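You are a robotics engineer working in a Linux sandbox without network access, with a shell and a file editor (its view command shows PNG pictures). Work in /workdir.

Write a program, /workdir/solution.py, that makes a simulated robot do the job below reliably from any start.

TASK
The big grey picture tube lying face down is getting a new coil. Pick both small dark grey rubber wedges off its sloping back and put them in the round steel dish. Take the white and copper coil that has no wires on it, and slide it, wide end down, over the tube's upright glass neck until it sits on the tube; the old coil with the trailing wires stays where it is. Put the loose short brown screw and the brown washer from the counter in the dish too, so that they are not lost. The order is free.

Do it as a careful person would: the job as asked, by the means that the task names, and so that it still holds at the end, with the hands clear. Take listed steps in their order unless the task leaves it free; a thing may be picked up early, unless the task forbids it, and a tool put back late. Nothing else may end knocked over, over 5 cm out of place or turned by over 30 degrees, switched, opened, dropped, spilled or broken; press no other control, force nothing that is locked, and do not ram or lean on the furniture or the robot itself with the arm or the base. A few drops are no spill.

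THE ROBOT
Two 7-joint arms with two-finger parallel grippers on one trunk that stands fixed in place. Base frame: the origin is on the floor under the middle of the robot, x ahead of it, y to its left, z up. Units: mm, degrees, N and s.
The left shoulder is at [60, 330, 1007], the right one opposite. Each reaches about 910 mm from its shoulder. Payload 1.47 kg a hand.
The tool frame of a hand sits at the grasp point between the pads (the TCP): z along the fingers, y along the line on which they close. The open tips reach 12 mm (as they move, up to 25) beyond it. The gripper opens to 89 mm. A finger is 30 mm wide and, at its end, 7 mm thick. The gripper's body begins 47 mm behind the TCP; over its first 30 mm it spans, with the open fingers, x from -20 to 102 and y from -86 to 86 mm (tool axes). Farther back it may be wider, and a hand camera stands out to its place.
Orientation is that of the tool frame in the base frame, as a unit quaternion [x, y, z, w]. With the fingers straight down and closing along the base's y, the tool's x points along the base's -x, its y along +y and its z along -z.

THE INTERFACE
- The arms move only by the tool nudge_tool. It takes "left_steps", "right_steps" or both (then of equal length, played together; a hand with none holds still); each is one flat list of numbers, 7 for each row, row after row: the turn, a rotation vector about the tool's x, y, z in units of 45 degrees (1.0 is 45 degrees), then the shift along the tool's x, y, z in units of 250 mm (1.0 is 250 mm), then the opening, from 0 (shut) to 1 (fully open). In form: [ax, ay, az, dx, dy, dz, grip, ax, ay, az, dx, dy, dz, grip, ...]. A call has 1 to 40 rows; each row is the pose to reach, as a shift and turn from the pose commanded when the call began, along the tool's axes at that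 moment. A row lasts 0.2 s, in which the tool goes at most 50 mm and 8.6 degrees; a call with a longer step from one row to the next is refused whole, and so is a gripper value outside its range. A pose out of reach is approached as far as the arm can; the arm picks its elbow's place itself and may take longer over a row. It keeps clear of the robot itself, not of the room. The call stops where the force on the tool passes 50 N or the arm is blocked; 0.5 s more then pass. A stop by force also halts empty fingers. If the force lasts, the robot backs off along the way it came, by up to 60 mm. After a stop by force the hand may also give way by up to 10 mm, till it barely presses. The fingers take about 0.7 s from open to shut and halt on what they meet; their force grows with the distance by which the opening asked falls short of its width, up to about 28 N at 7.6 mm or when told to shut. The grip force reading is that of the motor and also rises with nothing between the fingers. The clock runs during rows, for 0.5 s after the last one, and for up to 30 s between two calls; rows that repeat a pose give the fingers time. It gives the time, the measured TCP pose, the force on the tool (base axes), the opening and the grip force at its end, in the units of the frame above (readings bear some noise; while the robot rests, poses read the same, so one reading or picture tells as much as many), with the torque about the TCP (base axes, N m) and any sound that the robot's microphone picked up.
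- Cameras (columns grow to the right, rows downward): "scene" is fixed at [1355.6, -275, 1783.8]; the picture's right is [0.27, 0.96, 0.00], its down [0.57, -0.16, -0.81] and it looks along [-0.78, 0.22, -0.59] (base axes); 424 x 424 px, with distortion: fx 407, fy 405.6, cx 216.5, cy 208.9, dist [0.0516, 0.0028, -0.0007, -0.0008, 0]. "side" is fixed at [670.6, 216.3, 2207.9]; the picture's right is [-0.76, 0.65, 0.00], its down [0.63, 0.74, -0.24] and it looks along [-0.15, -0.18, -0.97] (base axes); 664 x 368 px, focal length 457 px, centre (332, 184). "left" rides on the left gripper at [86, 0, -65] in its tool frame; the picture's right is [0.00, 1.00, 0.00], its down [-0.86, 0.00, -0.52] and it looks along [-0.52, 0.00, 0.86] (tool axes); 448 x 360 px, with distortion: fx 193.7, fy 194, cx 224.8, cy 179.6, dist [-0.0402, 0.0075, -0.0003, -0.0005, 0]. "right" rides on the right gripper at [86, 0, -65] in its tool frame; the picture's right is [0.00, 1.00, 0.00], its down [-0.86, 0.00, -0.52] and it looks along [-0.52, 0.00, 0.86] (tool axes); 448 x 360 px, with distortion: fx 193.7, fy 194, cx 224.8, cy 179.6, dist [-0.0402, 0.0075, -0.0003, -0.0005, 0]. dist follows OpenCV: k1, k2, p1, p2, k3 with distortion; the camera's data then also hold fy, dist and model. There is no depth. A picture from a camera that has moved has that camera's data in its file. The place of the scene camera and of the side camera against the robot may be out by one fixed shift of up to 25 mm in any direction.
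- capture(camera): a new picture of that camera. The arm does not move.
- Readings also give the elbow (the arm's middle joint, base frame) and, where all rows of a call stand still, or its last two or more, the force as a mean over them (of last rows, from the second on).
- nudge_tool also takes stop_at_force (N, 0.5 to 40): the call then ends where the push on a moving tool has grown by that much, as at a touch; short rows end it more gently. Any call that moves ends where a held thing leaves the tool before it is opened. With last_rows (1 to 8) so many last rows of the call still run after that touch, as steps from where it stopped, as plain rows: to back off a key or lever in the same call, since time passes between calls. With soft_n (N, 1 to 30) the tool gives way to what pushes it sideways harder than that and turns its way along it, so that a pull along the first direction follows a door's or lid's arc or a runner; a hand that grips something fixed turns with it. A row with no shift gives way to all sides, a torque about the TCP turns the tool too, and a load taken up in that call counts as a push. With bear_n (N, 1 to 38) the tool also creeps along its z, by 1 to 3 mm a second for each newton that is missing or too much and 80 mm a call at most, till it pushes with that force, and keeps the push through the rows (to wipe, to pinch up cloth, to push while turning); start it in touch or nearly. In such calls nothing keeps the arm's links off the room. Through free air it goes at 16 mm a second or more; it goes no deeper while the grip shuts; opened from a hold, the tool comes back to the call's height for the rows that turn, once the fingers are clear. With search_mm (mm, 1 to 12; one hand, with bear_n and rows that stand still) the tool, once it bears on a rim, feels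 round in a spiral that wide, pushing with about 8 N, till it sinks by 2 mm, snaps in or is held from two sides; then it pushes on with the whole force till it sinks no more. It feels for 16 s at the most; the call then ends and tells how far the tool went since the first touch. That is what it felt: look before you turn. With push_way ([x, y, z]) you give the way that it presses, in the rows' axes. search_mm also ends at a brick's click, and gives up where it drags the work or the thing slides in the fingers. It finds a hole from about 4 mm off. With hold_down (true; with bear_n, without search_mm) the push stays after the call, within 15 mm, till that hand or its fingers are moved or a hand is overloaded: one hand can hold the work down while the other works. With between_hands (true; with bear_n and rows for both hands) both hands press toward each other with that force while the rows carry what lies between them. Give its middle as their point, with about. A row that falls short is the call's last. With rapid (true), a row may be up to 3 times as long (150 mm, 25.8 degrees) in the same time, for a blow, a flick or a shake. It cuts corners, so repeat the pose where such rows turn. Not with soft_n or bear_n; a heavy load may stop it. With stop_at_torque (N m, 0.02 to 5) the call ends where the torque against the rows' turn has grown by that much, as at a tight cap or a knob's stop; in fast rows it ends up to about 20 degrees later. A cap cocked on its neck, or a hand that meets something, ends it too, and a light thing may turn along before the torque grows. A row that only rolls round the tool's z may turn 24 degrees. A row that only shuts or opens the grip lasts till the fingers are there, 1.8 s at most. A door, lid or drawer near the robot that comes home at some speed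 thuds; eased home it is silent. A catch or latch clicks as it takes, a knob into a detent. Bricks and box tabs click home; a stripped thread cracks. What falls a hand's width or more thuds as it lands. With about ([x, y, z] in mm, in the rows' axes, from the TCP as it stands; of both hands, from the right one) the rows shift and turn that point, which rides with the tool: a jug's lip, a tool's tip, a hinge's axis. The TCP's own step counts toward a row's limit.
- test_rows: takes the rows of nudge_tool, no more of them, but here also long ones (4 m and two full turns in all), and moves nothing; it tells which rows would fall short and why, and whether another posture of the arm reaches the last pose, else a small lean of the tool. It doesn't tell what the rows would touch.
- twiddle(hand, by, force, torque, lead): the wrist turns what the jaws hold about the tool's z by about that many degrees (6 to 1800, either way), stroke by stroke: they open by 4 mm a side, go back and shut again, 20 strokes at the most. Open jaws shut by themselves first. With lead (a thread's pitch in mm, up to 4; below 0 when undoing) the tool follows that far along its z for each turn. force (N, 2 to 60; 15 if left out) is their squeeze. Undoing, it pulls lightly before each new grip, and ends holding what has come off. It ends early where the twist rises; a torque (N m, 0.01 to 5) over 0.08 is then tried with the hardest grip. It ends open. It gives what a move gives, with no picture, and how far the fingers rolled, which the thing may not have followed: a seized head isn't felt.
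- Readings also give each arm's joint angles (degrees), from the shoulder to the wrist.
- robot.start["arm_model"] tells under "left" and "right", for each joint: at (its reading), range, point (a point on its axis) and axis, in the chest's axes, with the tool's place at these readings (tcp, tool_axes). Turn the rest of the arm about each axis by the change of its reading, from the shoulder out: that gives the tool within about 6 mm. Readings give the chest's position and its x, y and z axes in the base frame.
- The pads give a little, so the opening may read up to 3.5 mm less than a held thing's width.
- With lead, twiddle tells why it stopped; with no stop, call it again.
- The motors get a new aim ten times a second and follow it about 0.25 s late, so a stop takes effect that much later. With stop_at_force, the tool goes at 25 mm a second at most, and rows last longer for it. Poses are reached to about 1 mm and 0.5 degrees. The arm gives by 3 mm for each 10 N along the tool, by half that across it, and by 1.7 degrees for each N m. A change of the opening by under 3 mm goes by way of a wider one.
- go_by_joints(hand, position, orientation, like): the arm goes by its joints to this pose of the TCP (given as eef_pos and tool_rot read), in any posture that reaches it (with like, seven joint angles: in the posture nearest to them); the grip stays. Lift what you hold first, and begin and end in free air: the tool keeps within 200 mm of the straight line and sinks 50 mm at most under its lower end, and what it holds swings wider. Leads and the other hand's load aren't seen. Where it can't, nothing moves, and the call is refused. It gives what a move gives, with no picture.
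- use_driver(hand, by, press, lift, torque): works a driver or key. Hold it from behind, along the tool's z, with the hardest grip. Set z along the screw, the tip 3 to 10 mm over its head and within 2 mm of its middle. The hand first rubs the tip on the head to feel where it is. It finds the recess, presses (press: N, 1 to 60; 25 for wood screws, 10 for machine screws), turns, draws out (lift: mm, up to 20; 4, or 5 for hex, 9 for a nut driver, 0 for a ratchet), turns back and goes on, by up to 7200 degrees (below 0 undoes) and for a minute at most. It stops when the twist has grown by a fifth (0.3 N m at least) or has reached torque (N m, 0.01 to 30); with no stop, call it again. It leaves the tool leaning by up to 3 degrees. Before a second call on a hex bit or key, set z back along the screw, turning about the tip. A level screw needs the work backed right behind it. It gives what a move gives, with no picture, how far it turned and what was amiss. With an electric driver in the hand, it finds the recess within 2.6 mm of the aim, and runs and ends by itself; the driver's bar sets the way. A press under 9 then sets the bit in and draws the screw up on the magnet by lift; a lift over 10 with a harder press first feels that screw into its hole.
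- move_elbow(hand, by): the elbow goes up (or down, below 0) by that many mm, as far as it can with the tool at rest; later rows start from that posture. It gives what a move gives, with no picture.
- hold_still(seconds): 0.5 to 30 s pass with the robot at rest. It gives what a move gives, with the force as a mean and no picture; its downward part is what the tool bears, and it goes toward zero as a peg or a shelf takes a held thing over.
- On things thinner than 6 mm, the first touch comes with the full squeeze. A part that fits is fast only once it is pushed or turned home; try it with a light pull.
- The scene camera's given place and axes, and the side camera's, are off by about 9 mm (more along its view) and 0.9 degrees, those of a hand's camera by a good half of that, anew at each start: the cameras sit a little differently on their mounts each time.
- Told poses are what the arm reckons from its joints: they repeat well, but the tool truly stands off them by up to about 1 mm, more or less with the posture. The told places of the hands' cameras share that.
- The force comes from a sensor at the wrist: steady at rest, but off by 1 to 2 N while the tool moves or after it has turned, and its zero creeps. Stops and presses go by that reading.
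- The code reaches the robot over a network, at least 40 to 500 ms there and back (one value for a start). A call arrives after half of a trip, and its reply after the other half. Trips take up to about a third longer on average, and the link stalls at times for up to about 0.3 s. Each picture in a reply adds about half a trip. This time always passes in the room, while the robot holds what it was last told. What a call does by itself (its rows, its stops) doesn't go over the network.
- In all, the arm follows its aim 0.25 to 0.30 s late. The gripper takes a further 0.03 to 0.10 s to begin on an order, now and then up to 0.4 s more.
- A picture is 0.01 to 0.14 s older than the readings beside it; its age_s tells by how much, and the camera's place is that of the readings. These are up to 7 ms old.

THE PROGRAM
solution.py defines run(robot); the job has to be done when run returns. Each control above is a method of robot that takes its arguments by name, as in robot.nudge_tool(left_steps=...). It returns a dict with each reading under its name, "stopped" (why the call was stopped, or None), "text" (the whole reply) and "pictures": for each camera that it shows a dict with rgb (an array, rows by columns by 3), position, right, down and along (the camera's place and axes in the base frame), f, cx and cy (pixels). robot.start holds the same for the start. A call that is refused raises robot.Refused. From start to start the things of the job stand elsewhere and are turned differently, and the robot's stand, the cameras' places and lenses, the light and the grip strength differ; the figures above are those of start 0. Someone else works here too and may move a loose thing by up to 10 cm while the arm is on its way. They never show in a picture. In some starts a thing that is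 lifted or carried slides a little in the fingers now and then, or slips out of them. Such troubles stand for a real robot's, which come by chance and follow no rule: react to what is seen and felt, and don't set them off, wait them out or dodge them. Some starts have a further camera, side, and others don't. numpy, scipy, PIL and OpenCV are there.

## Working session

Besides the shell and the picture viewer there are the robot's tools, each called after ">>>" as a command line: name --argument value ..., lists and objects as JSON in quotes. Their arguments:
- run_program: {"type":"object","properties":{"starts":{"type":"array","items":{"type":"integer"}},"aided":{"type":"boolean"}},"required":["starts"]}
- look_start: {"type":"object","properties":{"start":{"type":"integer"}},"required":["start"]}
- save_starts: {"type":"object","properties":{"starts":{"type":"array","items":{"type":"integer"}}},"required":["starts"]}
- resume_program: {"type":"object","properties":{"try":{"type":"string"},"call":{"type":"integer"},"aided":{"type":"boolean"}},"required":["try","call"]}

Start 0 reads:
t: 0.0
left_eef_pos: [433.6, 330.0, 1229.1]
left_tool_rot: [0.001, 1.0, 0.001, 0.0]
left_force: [0.0, 0.0, 0.0]
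left_moment: [0.0, 0.0, 0.0]
left_opening: 88.9
left_grasp_force: 0.0
left_joint angles: [102.4, -43.0, -51.2, 81.7, -38.8, 122.0, -143.0]
left_elbow: [138.0, 493.1, 1243.8]
right_eef_pos: [327.5, -330.5, 1229.0]
right_tool_rot: [0.0, 1.0, 0.001, 0.0]
right_force: [0.0, 0.0, 0.0]
right_moment: [0.0, 0.0, 0.0]
right_opening: 88.9
right_grasp_force: 0.0
right_joint angles: [-51.5, -37.4, 25.5, 99.6, 16.7, 114.1, 156.2]
right_elbow: [-9.8, -206.0, 1269.0]
chest position: [-0.1, -0.2, 1006.9]
chest axes: [[1.0, 0.0, 0.0], [0.0, 1.0, 0.0], [0.0, 0.0, 1.0]]
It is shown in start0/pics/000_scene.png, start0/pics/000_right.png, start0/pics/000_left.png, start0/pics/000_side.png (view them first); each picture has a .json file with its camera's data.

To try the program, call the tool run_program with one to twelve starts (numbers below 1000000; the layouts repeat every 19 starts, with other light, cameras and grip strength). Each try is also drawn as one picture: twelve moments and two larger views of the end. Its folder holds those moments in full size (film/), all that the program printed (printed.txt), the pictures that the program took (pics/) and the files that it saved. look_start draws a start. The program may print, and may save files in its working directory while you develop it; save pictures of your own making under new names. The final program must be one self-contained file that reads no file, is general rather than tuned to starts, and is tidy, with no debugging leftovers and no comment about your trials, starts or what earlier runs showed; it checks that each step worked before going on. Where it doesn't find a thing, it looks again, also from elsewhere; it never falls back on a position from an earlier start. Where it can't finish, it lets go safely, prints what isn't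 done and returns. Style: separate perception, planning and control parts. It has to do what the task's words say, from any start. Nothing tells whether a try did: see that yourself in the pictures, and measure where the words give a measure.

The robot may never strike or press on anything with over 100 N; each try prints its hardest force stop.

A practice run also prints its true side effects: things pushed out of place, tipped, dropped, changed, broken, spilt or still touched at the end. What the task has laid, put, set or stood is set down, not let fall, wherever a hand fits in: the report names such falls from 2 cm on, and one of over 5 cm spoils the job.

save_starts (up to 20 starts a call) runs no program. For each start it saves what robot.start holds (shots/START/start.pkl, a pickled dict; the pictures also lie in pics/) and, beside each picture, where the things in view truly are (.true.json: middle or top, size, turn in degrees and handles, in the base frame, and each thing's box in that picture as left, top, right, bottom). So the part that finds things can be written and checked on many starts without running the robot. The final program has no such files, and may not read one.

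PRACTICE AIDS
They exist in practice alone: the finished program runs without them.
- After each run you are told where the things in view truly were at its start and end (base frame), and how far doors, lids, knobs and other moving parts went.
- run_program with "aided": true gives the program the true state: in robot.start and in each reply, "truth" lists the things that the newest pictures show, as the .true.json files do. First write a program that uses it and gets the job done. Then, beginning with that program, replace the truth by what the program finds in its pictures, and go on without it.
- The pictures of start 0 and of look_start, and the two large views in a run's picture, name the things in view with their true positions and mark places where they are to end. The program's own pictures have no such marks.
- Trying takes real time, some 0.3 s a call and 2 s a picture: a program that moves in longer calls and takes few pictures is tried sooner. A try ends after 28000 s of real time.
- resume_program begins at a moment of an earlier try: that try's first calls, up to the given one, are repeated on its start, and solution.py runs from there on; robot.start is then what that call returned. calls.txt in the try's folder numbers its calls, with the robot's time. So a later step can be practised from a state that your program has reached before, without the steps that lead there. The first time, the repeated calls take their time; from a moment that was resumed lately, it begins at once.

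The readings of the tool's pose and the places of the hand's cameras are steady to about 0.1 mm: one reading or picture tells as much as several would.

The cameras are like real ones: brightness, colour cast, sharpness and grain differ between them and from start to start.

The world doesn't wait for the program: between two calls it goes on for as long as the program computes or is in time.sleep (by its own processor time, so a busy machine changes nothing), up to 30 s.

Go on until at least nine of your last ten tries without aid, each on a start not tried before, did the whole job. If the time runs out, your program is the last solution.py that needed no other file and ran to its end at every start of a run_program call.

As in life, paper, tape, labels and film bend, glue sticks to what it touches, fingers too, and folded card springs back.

```bash
cd /workdir; ls -laR . | head -50; nproc; free -g; python3 -c "import cv2, scipy, numpy, PIL; print(cv2.__version__, scipy.__version__, numpy.__version__, PIL.__version__)"; pip list 2>/dev/null
```

```text
.:
total 16
drwxr-xr-x  4 agent agent 4096 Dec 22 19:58 .
drwxr-xr-x 22 root  root  4096 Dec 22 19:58 ..
drwxr-xr-x  2 agent agent 4096 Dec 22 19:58 pics
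drwxr-xr-x  3 agent agent 4096 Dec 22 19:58 start0

./pics:
total 8
drwxr-xr-x 2 agent agent 4096 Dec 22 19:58 .
drwxr-xr-x 4 agent agent 4096 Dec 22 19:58 ..

./start0:
total 12
drwxr-xr-x 3 agent agent 4096 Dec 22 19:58 .
drwxr-xr-x 4 agent agent 4096 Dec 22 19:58 ..
drwxr-xr-x 2 agent agent 4096 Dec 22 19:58 pics

./start0/pics:
total 1156
drwxr-xr-x 2 agent agent   4096 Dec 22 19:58 .
drwxr-xr-x 3 agent agent   4096 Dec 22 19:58 ..
-rw-r--r-- 1 agent agent    273 Jan  1  1970 000_left.json
-rw-r--r-- 1 agent agent 239104 Jan  1  1970 000_left.png
-rw-r--r-- 1 agent agent    275 Jan  1  1970 000_right.json
-rw-r--r-- 1 agent agent 227876 Jan  1  1970 000_right.png
-rw-r--r-- 1 agent agent    275 Jan  1  1970 000_scene.json
-rw-r--r-- 1 agent agent 257680 Jan  1  1970 000_scene.png
-rw-r--r-- 1 agent agent    195 Jan  1  1970 000_side.json
-rw-r--r-- 1 agent agent 426216 Jan  1  1970 000_side.png
2
               total        used        free      shared  buff/cache   available
Mem:               3           0           3           0           0           3
Swap:              0           0           0
4.12.0 1.16.1 2.3.5 12.3.0
```

View /workdir/start0/pics/000_scene.png

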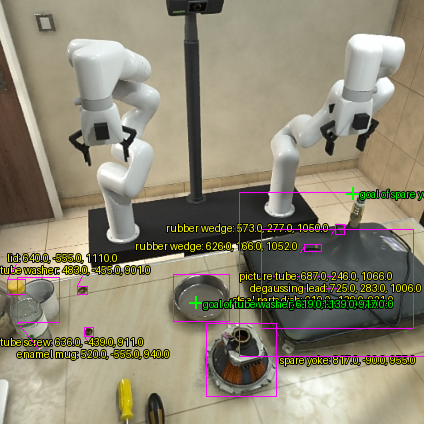

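View /workdir/start0/pics/000_right.png

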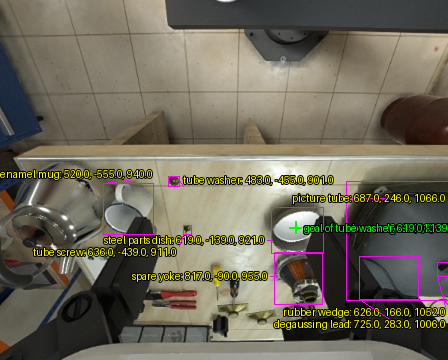

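View /workdir/start0/pics/000_left.png

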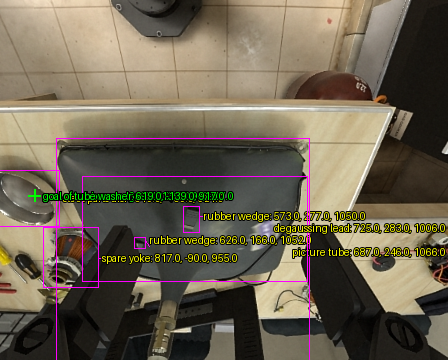

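View /workdir/start0/pics/000_side.png

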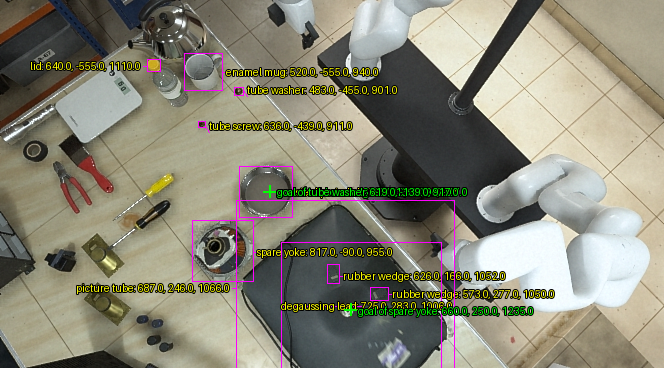

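>>> save_starts --starts '[0,1,2,3,4,5,6,7,8,9,10,11,12,13,14,15,16,17,18]'

```text
shots/0: start.pkl, pics/000_scene.true.json, pics/000_right.true.json, pics/000_left.true.json, pics/000_side.true.json
shots/1: start.pkl, pics/000_scene.true.json, pics/000_right.true.json, pics/000_left.true.json, pics/000_side.true.json
shots/2: start.pkl, pics/000_scene.true.json, pics/000_right.true.json, pics/000_left.true.json, pics/000_side.true.json
shots/3: start.pkl, pics/000_scene.true.json, pics/000_right.true.json, pics/000_left.true.json, pics/000_side.true.json
shots/4: start.pkl, pics/000_scene.true.json, pics/000_right.true.json, pics/000_left.true.json, pics/000_side.true.json
shots/5: start.pkl, pics/000_scene.true.json, pics/000_right.true.json, pics/000_left.true.json, pics/000_side.true.json
shots/6: start.pkl, pics/000_scene.true.json, pics/000_right.true.json, pics/000_left.true.json, pics/000_side.true.json
shots/7: start.pkl, pics/000_scene.true.json, pics/000_right.true.json, pics/000_left.true.json, pics/000_side.true.json
shots/8: start.pkl, pics/000_scene.true.json, pics/000_right.true.json, pics/000_left.true.json, pics/000_side.true.json
shots/9: start.pkl, pics/000_scene.true.json, pics/000_right.true.json, pics/000_left.true.json, pics/000_side.true.json
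shots/10: start.pkl, pics/000_scene.true.json, pics/000_right.true.json, pics/000_left.true.json, pics/000_side.true.json
shots/11: start.pkl, pics/000_scene.true.json, pics/000_right.true.json, pics/000_left.true.json, pics/000_side.true.json
shots/12: start.pkl, pics/000_scene.true.json, pics/000_right.true.json, pics/000_left.true.json, pics/000_side.true.json
shots/13: start.pkl, pics/000_scene.true.json, pics/000_right.true.json, pics/000_left.true.json, pics/000_side.true.json
shots/14: start.pkl, pics/000_scene.true.json, pics/000_right.true.json, pics/000_left.true.json, pics/000_side.true.json
shots/15: start.pkl, pics/000_scene.true.json, pics/000_right.true.json, pics/000_left.true.json, pics/000_side.true.json
shots/16: start.pkl, pics/000_scene.true.json, pics/000_right.true.json, pics/000_left.true.json, pics/000_side.true.json
shots/17: start.pkl, pics/000_scene.true.json, pics/000_right.true.json, pics/000_left.true.json, pics/000_side.true.json
shots/18: start.pkl, pics/000_scene.true.json, pics/000_right.true.json, pics/000_left.true.json, pics/000_side.true.json
```

```bash
cd /workdir; for f in start0/pics/*.json; do echo $f; cat $f; echo; done; which gcc g++ python3; python3 --version; python3 -m pip list 2>/dev/null; python3 -c "
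import pkgutil
print([m.name for m in pkgutil.iter_modules() if 'site-packages' in str(m.module_finder) or 'dist-packages' in str(m.module_finder)])"
```

```text
start0/pics/000_left.json
{"position": [347.1, 330.1, 1292.0], "right": [0.0014, 1.0, 0.0017], "down": [0.8558, -0.0021, 0.5172], "along": [0.5172, 0.0007, -0.8558], "f": 193.7, "cx": 224.8, "cy": 179.6, "fy": 194.0, "dist": [-0.0402, 0.0075, -0.0003, -0.0005, 0], "model": "radial", "age_s": 0.017}
start0/pics/000_right.json
{"position": [242.1, -329.9, 1292.9], "right": [-0.0005, 1.0, 0.0017], "down": [0.8557, -0.0003, 0.5174], "along": [0.5174, 0.0017, -0.8557], "f": 193.7, "cx": 224.8, "cy": 179.6, "fy": 194.0, "dist": [-0.0402, 0.0075, -0.0003, -0.0005, 0], "model": "radial", "age_s": 0.036}
start0/pics/000_scene.json
{"position": [1355.6, -275.0, 1783.8], "right": [0.2734, 0.9619, 0.0], "down": [0.569, -0.1617, -0.8063], "along": [-0.7756, 0.2204, -0.5915], "f": 407.0, "cx": 216.5, "cy": 208.9, "fy": 405.6, "dist": [0.0516, 0.0028, -0.0007, -0.0008, 0], "model": "radial", "age_s": 0.021}
start0/pics/000_side.json
{"position": [670.6, 216.3, 2207.9], "right": [-0.764, 0.6452, 0.0], "down": [0.6267, 0.7421, -0.2378], "along": [-0.1534, -0.1817, -0.9713], "f": 457.0, "cx": 332.0, "cy": 184.0, "age_s": 0.033}
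/bin/python3
Python 3.13.15
['OpenGL', 'PIL', 'absl', 'etils', 'fsspec', 'glfw', 'importlib_resources', 'mujoco', 'numpy', 'scipy', 'typing_extensions', 'zipp']which: no gcc in (/usr/local/sbin:/usr/local/bin:/usr/sbin:/usr/bin:/sbin:/bin)
which: no g++ in (/usr/local/sbin:/usr/local/bin:/usr/sbin:/usr/bin:/sbin:/bin)
```

```bash
cd /workdir; ls -R shots/0; for f in shots/0/pics/*.true.json; do echo $f; cat $f; echo; done; python3 -c "
import pickle
d=pickle.load(open('shots/0/start.pkl','rb'))
for k,v in d.items():
    if k=='pictures':
        for c,p in v.items(): print(c,{a:(b.shape if a=='rgb' else b) for a,b in p.items()})
    else: print(k,repr(v))
"
```

```text
shots/0:
pics
start.pkl

shots/0/pics:
000_left.json
000_left.png
000_left.true.json
000_right.json
000_right.png
000_right.true.json
000_scene.json
000_scene.png
000_scene.true.json
000_side.json
000_side.png
000_side.true.json
shots/0/pics/000_left.true.json
{"time_s": 0.0, "things": [{"name": "rubber wedge", "centre": [573.0, 277.0, 1050.0], "size": [42.0, 19.0, 14.0], "yaw": 163.0, "tilt": 17, "foot_top_z": [1037.0, 1063.0], "box": [183, 206, 199, 232]}, {"name": "steel parts dish", "centre": [619.0, -139.0, 921.0], "size": [150.0, 146.0, 42.0], "yaw": -92.0, "tilt": 0, "foot_top_z": [900.0, 942.0], "box": [-6, 170, 59, 226]}, {"name": "rubber wedge", "centre": [626.0, 166.0, 1052.0], "size": [42.0, 19.0, 13.0], "yaw": -112.0, "tilt": 11, "foot_top_z": [1041.0, 1062.0], "box": [134, 237, 145, 248]}, {"name": "spare yoke", "centre": [817.0, -90.0, 955.0], "size": [146.0, 144.0, 110.0], "yaw": -86.0, "tilt": 0, "foot_top_z": [900.0, 1009.0], "box": [43, 227, 98, 287]}, {"name": "picture tube", "centre": [687.0, 246.0, 1066.0], "size": [488.0, 431.0, 332.0], "yaw": -90.0, "tilt": 0, "foot_top_z": [900.0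, 1232.0], "box": [56, 138, 309, 365]}, {"name": "tube screw", "centre": [636.0, -439.0, 911.0], "size": [21.0, 21.0, 22.0], "yaw": -169.0, "tilt": 0, "foot_top_z": [900.0, 922.0]}, {"name": "tube washer", "centre": [483.0, -455.0, 901.0], "size": [26.0, 26.0, 3.0], "yaw": -43.0, "tilt": 0, "foot_top_z": [900.0, 903.0]}, {"name": "degaussing lead", "centre": [725.0, 283.0, 1006.0], "corners": [[855.0, 273.0, 975.0], [643.0, 471.0, 990.0], [539.0, 488.0, 970.0], [677.0, 12.0, 974.0]], "top_z": 1029.0, "box": [82, 176, 307, 281]}, {"name": "lid", "centre": [640.0, -555.0, 1110.0], "size": [32.0, 32.0, 13.0], "yaw": -90.0, "tilt": 0, "foot_top_z": [1103.0, 1116.0]}, {"name": "enamel mug", "centre": [520.0, -555.0, 940.0], "size": [118.0, 86.0, 80.0], "yaw": -180.0, "tilt": 0, "foot_top_z": [900.0, 980.0], "handles": [[463.0, -555.0, 951.0]]}]}
shots/0/pics/000_right.true.json
{"time_s": 0.0, "things": [{"name": "rubber wedge", "centre": [573.0, 277.0, 1050.0], "size": [42.0, 19.0, 14.0], "yaw": 163.0, "tilt": 17, "foot_top_z": [1037.0, 1063.0]}, {"name": "steel parts dish", "centre": [619.0, -139.0, 921.0], "size": [150.0, 146.0, 42.0], "yaw": -92.0, "tilt": 0, "foot_top_z": [900.0, 942.0], "box": [271, 207, 323, 253]}, {"name": "rubber wedge", "centre": [626.0, 166.0, 1052.0], "size": [42.0, 19.0, 13.0], "yaw": -112.0, "tilt": 11, "foot_top_z": [1041.0, 1062.0], "box": [437, 262, 453, 276]}, {"name": "spare yoke", "centre": [817.0, -90.0, 955.0], "size": [146.0, 144.0, 110.0], "yaw": -86.0, "tilt": 0, "foot_top_z": [900.0, 1009.0], "box": [274, 252, 322, 304]}, {"name": "picture tube", "centre": [687.0, 246.0, 1066.0], "size": [488.0, 431.0, 332.0], "yaw": -90.0, "tilt": 0, "foot_top_z": [900.0, 1232.0], "box": [346, 181, 454, 300]}, {"name": "tube screw", "centre": [636.0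, -439.0, 911.0], "size": [21.0, 21.0, 22.0], "yaw": -169.0, "tilt": 0, "foot_top_z": [900.0, 922.0], "box": [183, 225, 191, 234]}, {"name": "tube washer", "centre": [483.0, -455.0, 901.0], "size": [26.0, 26.0, 3.0], "yaw": -43.0, "tilt": 0, "foot_top_z": [900.0, 903.0], "box": [168, 176, 179, 186]}, {"name": "degaussing lead", "centre": [725.0, 283.0, 1006.0], "corners": [[855.0, 273.0, 975.0], [643.0, 471.0, 990.0], [539.0, 488.0, 970.0], [677.0, 12.0, 974.0]], "top_z": 1029.0, "box": [359, 256, 418, 299]}, {"name": "lid", "centre": [640.0, -555.0, 1110.0], "size": [32.0, 32.0, 13.0], "yaw": -90.0, "tilt": 0, "foot_top_z": [1103.0, 1116.0]}, {"name": "enamel mug", "centre": [520.0, -555.0, 940.0], "size": [118.0, 86.0, 80.0], "yaw": -180.0, "tilt": 0, "foot_top_z": [900.0, 980.0], "handles": [[463.0, -555.0, 951.0]], "box": [103, 183, 153, 234]}]}
shots/0/pics/000_scene.true.json
{"time_s": 0.0, "things": [{"name": "rubber wedge", "centre": [573.0, 277.0, 1050.0], "size": [42.0, 19.0, 14.0], "yaw": 163.0, "tilt": 17, "foot_top_z": [1037.0, 1063.0], "box": [335, 224, 344, 234]}, {"name": "steel parts dish", "centre": [619.0, -139.0, 921.0], "size": [150.0, 146.0, 42.0], "yaw": -92.0, "tilt": 0, "foot_top_z": [900.0, 942.0], "box": [173, 274, 229, 321]}, {"name": "rubber wedge", "centre": [626.0, 166.0, 1052.0], "size": [42.0, 19.0, 13.0], "yaw": -112.0, "tilt": 11, "foot_top_z": [1041.0, 1062.0], "box": [304, 244, 321, 251]}, {"name": "spare yoke", "centre": [817.0, -90.0, 955.0], "size": [146.0, 144.0, 110.0], "yaw": -86.0, "tilt": 0, "foot_top_z": [900.0, 1009.0], "box": [206, 323, 276, 396]}, {"name": "picture tube", "centre": [687.0, 246.0, 1066.0], "size": [488.0, 431.0, 332.0], "yaw": -90.0, "tilt": 0, "foot_top_z": [900.0, 1232.0], "box": [239, 192, 435, 356]}, {"name":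 "tube screw", "centre": [636.0, -439.0, 911.0], "size": [21.0, 21.0, 22.0], "yaw": -169.0, "tilt": 0, "foot_top_z": [900.0, 922.0], "box": [84, 327, 93, 336]}, {"name": "tube washer", "centre": [483.0, -455.0, 901.0], "size": [26.0, 26.0, 3.0], "yaw": -43.0, "tilt": 0, "foot_top_z": [900.0, 903.0], "box": [77, 286, 87, 294]}, {"name": "degaussing lead", "centre": [725.0, 283.0, 1006.0], "corners": [[855.0, 273.0, 975.0], [643.0, 471.0, 990.0], [539.0, 488.0, 970.0], [677.0, 12.0, 974.0]], "top_z": 1029.0, "box": [261, 229, 413, 328]}, {"name": "lid", "centre": [640.0, -555.0, 1110.0], "size": [32.0, 32.0, 13.0], "yaw": -90.0, "tilt": 0, "foot_top_z": [1103.0, 1116.0], "box": [7, 279, 25, 294]}, {"name": "enamel mug", "centre": [520.0, -555.0, 940.0], "size": [118.0, 86.0, 80.0], "yaw": -180.0, "tilt": 0, "foot_top_z": [900.0, 980.0], "handles": [[463.0, -555.0, 951.0]], "box": [17, 277, 59, 322]}]}
shots/0/pics/000_side.true.json
{"time_s": 0.0, "things": [{"name": "rubber wedge", "centre": [573.0, 277.0, 1050.0], "size": [42.0, 19.0, 14.0], "yaw": 163.0, "tilt": 17, "foot_top_z": [1037.0, 1063.0], "box": [370, 287, 388, 300]}, {"name": "steel parts dish", "centre": [619.0, -139.0, 921.0], "size": [150.0, 146.0, 42.0], "yaw": -92.0, "tilt": 0, "foot_top_z": [900.0, 942.0], "box": [239, 166, 292, 217]}, {"name": "rubber wedge", "centre": [626.0, 166.0, 1052.0], "size": [42.0, 19.0, 13.0], "yaw": -112.0, "tilt": 11, "foot_top_z": [1041.0, 1062.0], "box": [327, 264, 339, 283]}, {"name": "spare yoke", "centre": [817.0, -90.0, 955.0], "size": [146.0, 144.0, 110.0], "yaw": -86.0, "tilt": 0, "foot_top_z": [900.0, 1009.0], "box": [192, 220, 253, 281]}, {"name": "picture tube", "centre": [687.0, 246.0, 1066.0], "size": [488.0, 431.0, 332.0], "yaw": -90.0, "tilt": 0, "foot_top_z":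 [900.0, 1232.0], "box": [236, 200, 454, 368]}, {"name": "tube screw", "centre": [636.0, -439.0, 911.0], "size": [21.0, 21.0, 22.0], "yaw": -169.0, "tilt": 0, "foot_top_z": [900.0, 922.0], "box": [198, 121, 205, 127]}, {"name": "tube washer", "centre": [483.0, -455.0, 901.0], "size": [26.0, 26.0, 3.0], "yaw": -43.0, "tilt": 0, "foot_top_z": [900.0, 903.0], "box": [234, 87, 243, 95]}, {"name": "degaussing lead", "centre": [725.0, 283.0, 1006.0], "corners": [[855.0, 273.0, 975.0], [643.0, 471.0, 990.0], [539.0, 488.0, 970.0], [677.0, 12.0, 974.0]], "top_z": 1029.0, "box": [281, 242, 441, 368]}, {"name": "lid", "centre": [640.0, -555.0, 1110.0], "size": [32.0, 32.0, 13.0], "yaw": -90.0, "tilt": 0, "foot_top_z": [1103.0, 1116.0], "box": [147, 59, 160, 71]}, {"name": "enamel mug", "centre": [520.0, -555.0, 940.0], "size": [118.0, 86.0, 80.0], "yaw": -180.0, "tilt": 0, "foot_top_z": [900.0, 980.0], "handles": [[463.0, -555.0, 951.0]], "box": [184, 53, 222, 90]}]}
stopped None
text 't: 0.0\nleft_eef_pos: [433.6, 330.0, 1229.1]\nleft_tool_rot: [0.001, 1.0, 0.001, 0.0]\nleft_force: [0.0, 0.0, 0.0]\nleft_moment: [0.0, 0.0, 0.0]\nleft_opening: 88.9\nleft_grasp_force: 0.0\nleft_joint angles: [102.4, -43.0, -51.2, 81.7, -38.8, 122.0, -143.0]\nleft_elbow: [138.0, 493.1, 1243.8]\nright_eef_pos: [327.5, -330.5, 1229.0]\nright_tool_rot: [0.0, 1.0, 0.001, 0.0]\nright_force: [0.0, 0.0, 0.0]\nright_moment: [0.0, 0.0, 0.0]\nright_opening: 88.9\nright_grasp_force: 0.0\nright_joint angles: [-51.5, -37.4, 25.5, 99.6, 16.7, 114.1, 156.2]\nright_elbow: [-9.8, -206.0, 1269.0]\nchest position: [-0.1, -0.2, 1006.9]\nchest axes: [[1.0, 0.0, 0.0], [0.0, 1.0, 0.0], [0.0, 0.0, 1.0]]'
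t 0.0
left_eef_pos [433.6, 330.0, 1229.1]
left_tool_rot [0.001, 1.0, 0.001, 0.0]
left_force [0.0, 0.0, 0.0]
left_moment [0.0, 0.0, 0.0]
left_opening 88.9
left_grasp_force 0.0
left_joint angles [102.4, -43.0, -51.2, 81.7, -38.8, 122.0, -143.0]
left_elbow [138.0, 493.1, 1243.8]
right_eef_pos [327.5, -330.5, 1229.0]
right_tool_rot [0.0, 1.0, 0.001, 0.0]
right_force [0.0, 0.0, 0.0]
right_moment [0.0, 0.0, 0.0]
right_opening 88.9
right_grasp_force 0.0
right_joint angles [-51.5, -37.4, 25.5, 99.6, 16.7, 114.1, 156.2]
right_elbow [-9.8, -206.0, 1269.0]
chest position [-0.1, -0.2, 1006.9]
chest axes [[1.0, 0.0, 0.0], [0.0, 1.0, 0.0], [0.0, 0.0, 1.0]]
scene {'position': array([1355.6, -275. , 1783.8]), 'right': array([0.2734, 0.9619, 0.    ]), 'down': array([ 0.569 , -0.1617, -0.8063]), 'along': array([-0.7756,  0.2204, -0.5915]), 'f': 407.0, 'cx': 216.5, 'cy': 208.9, 'fy': 405.6, 'dist': array([ 0.0516,  0.0028, -0.0007, -0.0008,  0.    ]), 'model': 'radial', 'age_s': 0.021, 'rgb': (424, 424, 3)}
right {'position': array([ 242.1, -329.9, 1292.9]), 'right': array([-5.0e-04,  1.0e+00,  1.7e-03]), 'down': array([ 8.557e-01, -3.000e-04,  5.174e-01]), 'along': array([ 0.5174,  0.0017, -0.8557]), 'f': 193.7, 'cx': 224.8, 'cy': 179.6, 'fy': 194.0, 'dist': array([-0.0402,  0.0075, -0.0003, -0.0005,  0.    ]), 'model': 'radial', 'age_s': 0.036, 'rgb': (360, 448, 3)}
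left {'position': array([ 347.1,  330.1, 1292. ]), 'right': array([0.0014, 1.    , 0.0017]), 'down': array([ 0.8558, -0.0021,  0.5172]), 'along': array([ 5.172e-01,  7.000e-04, -8.558e-01]), 'f': 193.7, 'cx': 224.8, 'cy': 179.6, 'fy': 194.0, 'dist': array([-0.0402,  0.0075, -0.0003, -0.0005,  0.    ]), 'model': 'radial', 'age_s': 0.017, 'rgb': (360, 448, 3)}
side {'position': array([ 670.6,  216.3, 2207.9]), 'right': array([-0.764 ,  0.6452,  0.    ]), 'down': array([ 0.6267,  0.7421, -0.2378]), 'along': array([-0.1534, -0.1817, -0.9713]), 'f': 457.0, 'cx': 332.0, 'cy': 184.0, 'age_s': 0.033, 'rgb': (368, 664, 3)}
arm_model {'left': {'at': [102.35, -43.0, -51.17, 81.74, -38.78, 121.95, -142.97], 'range': [[-175.0, 175.0], [-116.0, 118.0], [-175.0, 175.0], [-3.0, 181.0], [-175.0, 175.0], [-95.0, 178.0], [-175.0, 175.0]], 'point': [[60.0, 330.0, 0.0], [60.0, 330.0, 0.0], [102.7, 525.2, 214.3], [137.5, 492.9, 236.7], [373.2, 375.3, 469.0], [373.2, 375.3, 469.0], [433.8, 329.6, 371.9]], 'axis': [[0.0, 0.0, -1.0], [0.9769, -0.2139, 0.0], [-0.1459, -0.6662, -0.7314], [0.7344, 0.4224, -0.5312], [-0.6769, 0.5125, -0.5283], [0.6033, 0.7975, 0.0007], [0.0004, -0.0012, 1.0]], 'slides': [False, False, False, False, False, False, False], 'tcp': [433.7, 329.8, 222.1], 'tool_axes': [[-1.0, 0.0013, 0.0004], [0.0013, 1.0, 0.0012], [-0.0004, 0.0012, -1.0]]}, 'right': {'at': [-51.51, -37.38, 25.51, 99.64, 16.7, 114.07, 156.2], 'range': [[-175.0, 175.0], [-116.0, 118.0], [-175.0, 175.0], [-3.0, 181.0], [-175.0, 175.0], [-95.0, 178.0], [-175.0, 175.0]], 'point': [[60.0, -330.0, 0.0], [60.0, -330.0, 0.0], [-50.7, -190.8, 232.8], [-9.6, -206.2, 261.6], [257.9, -300.0, 468.9], [257.9, -300.0, 468.9], [327.5, -330.5, 371.8]], 'axis': [[0.0, 0.0, 1.0], [0.7827, 0.6224, 0.0], [-0.3778, 0.4751, 0.7947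], [0.4934, 0.8296, -0.2614], [0.8357, -0.3688, 0.4071], [0.4033, 0.9151, 0.0011], [-0.0004, 0.0014, -1.0]], 'slides': [False, False, False, False, False, False, False], 'tcp': [327.4, -330.3, 222.0], 'tool_axes': [[-1.0, -0.0003, 0.0004], [-0.0003, 1.0, 0.0014], [-0.0004, 0.0014, -1.0]]}}
```

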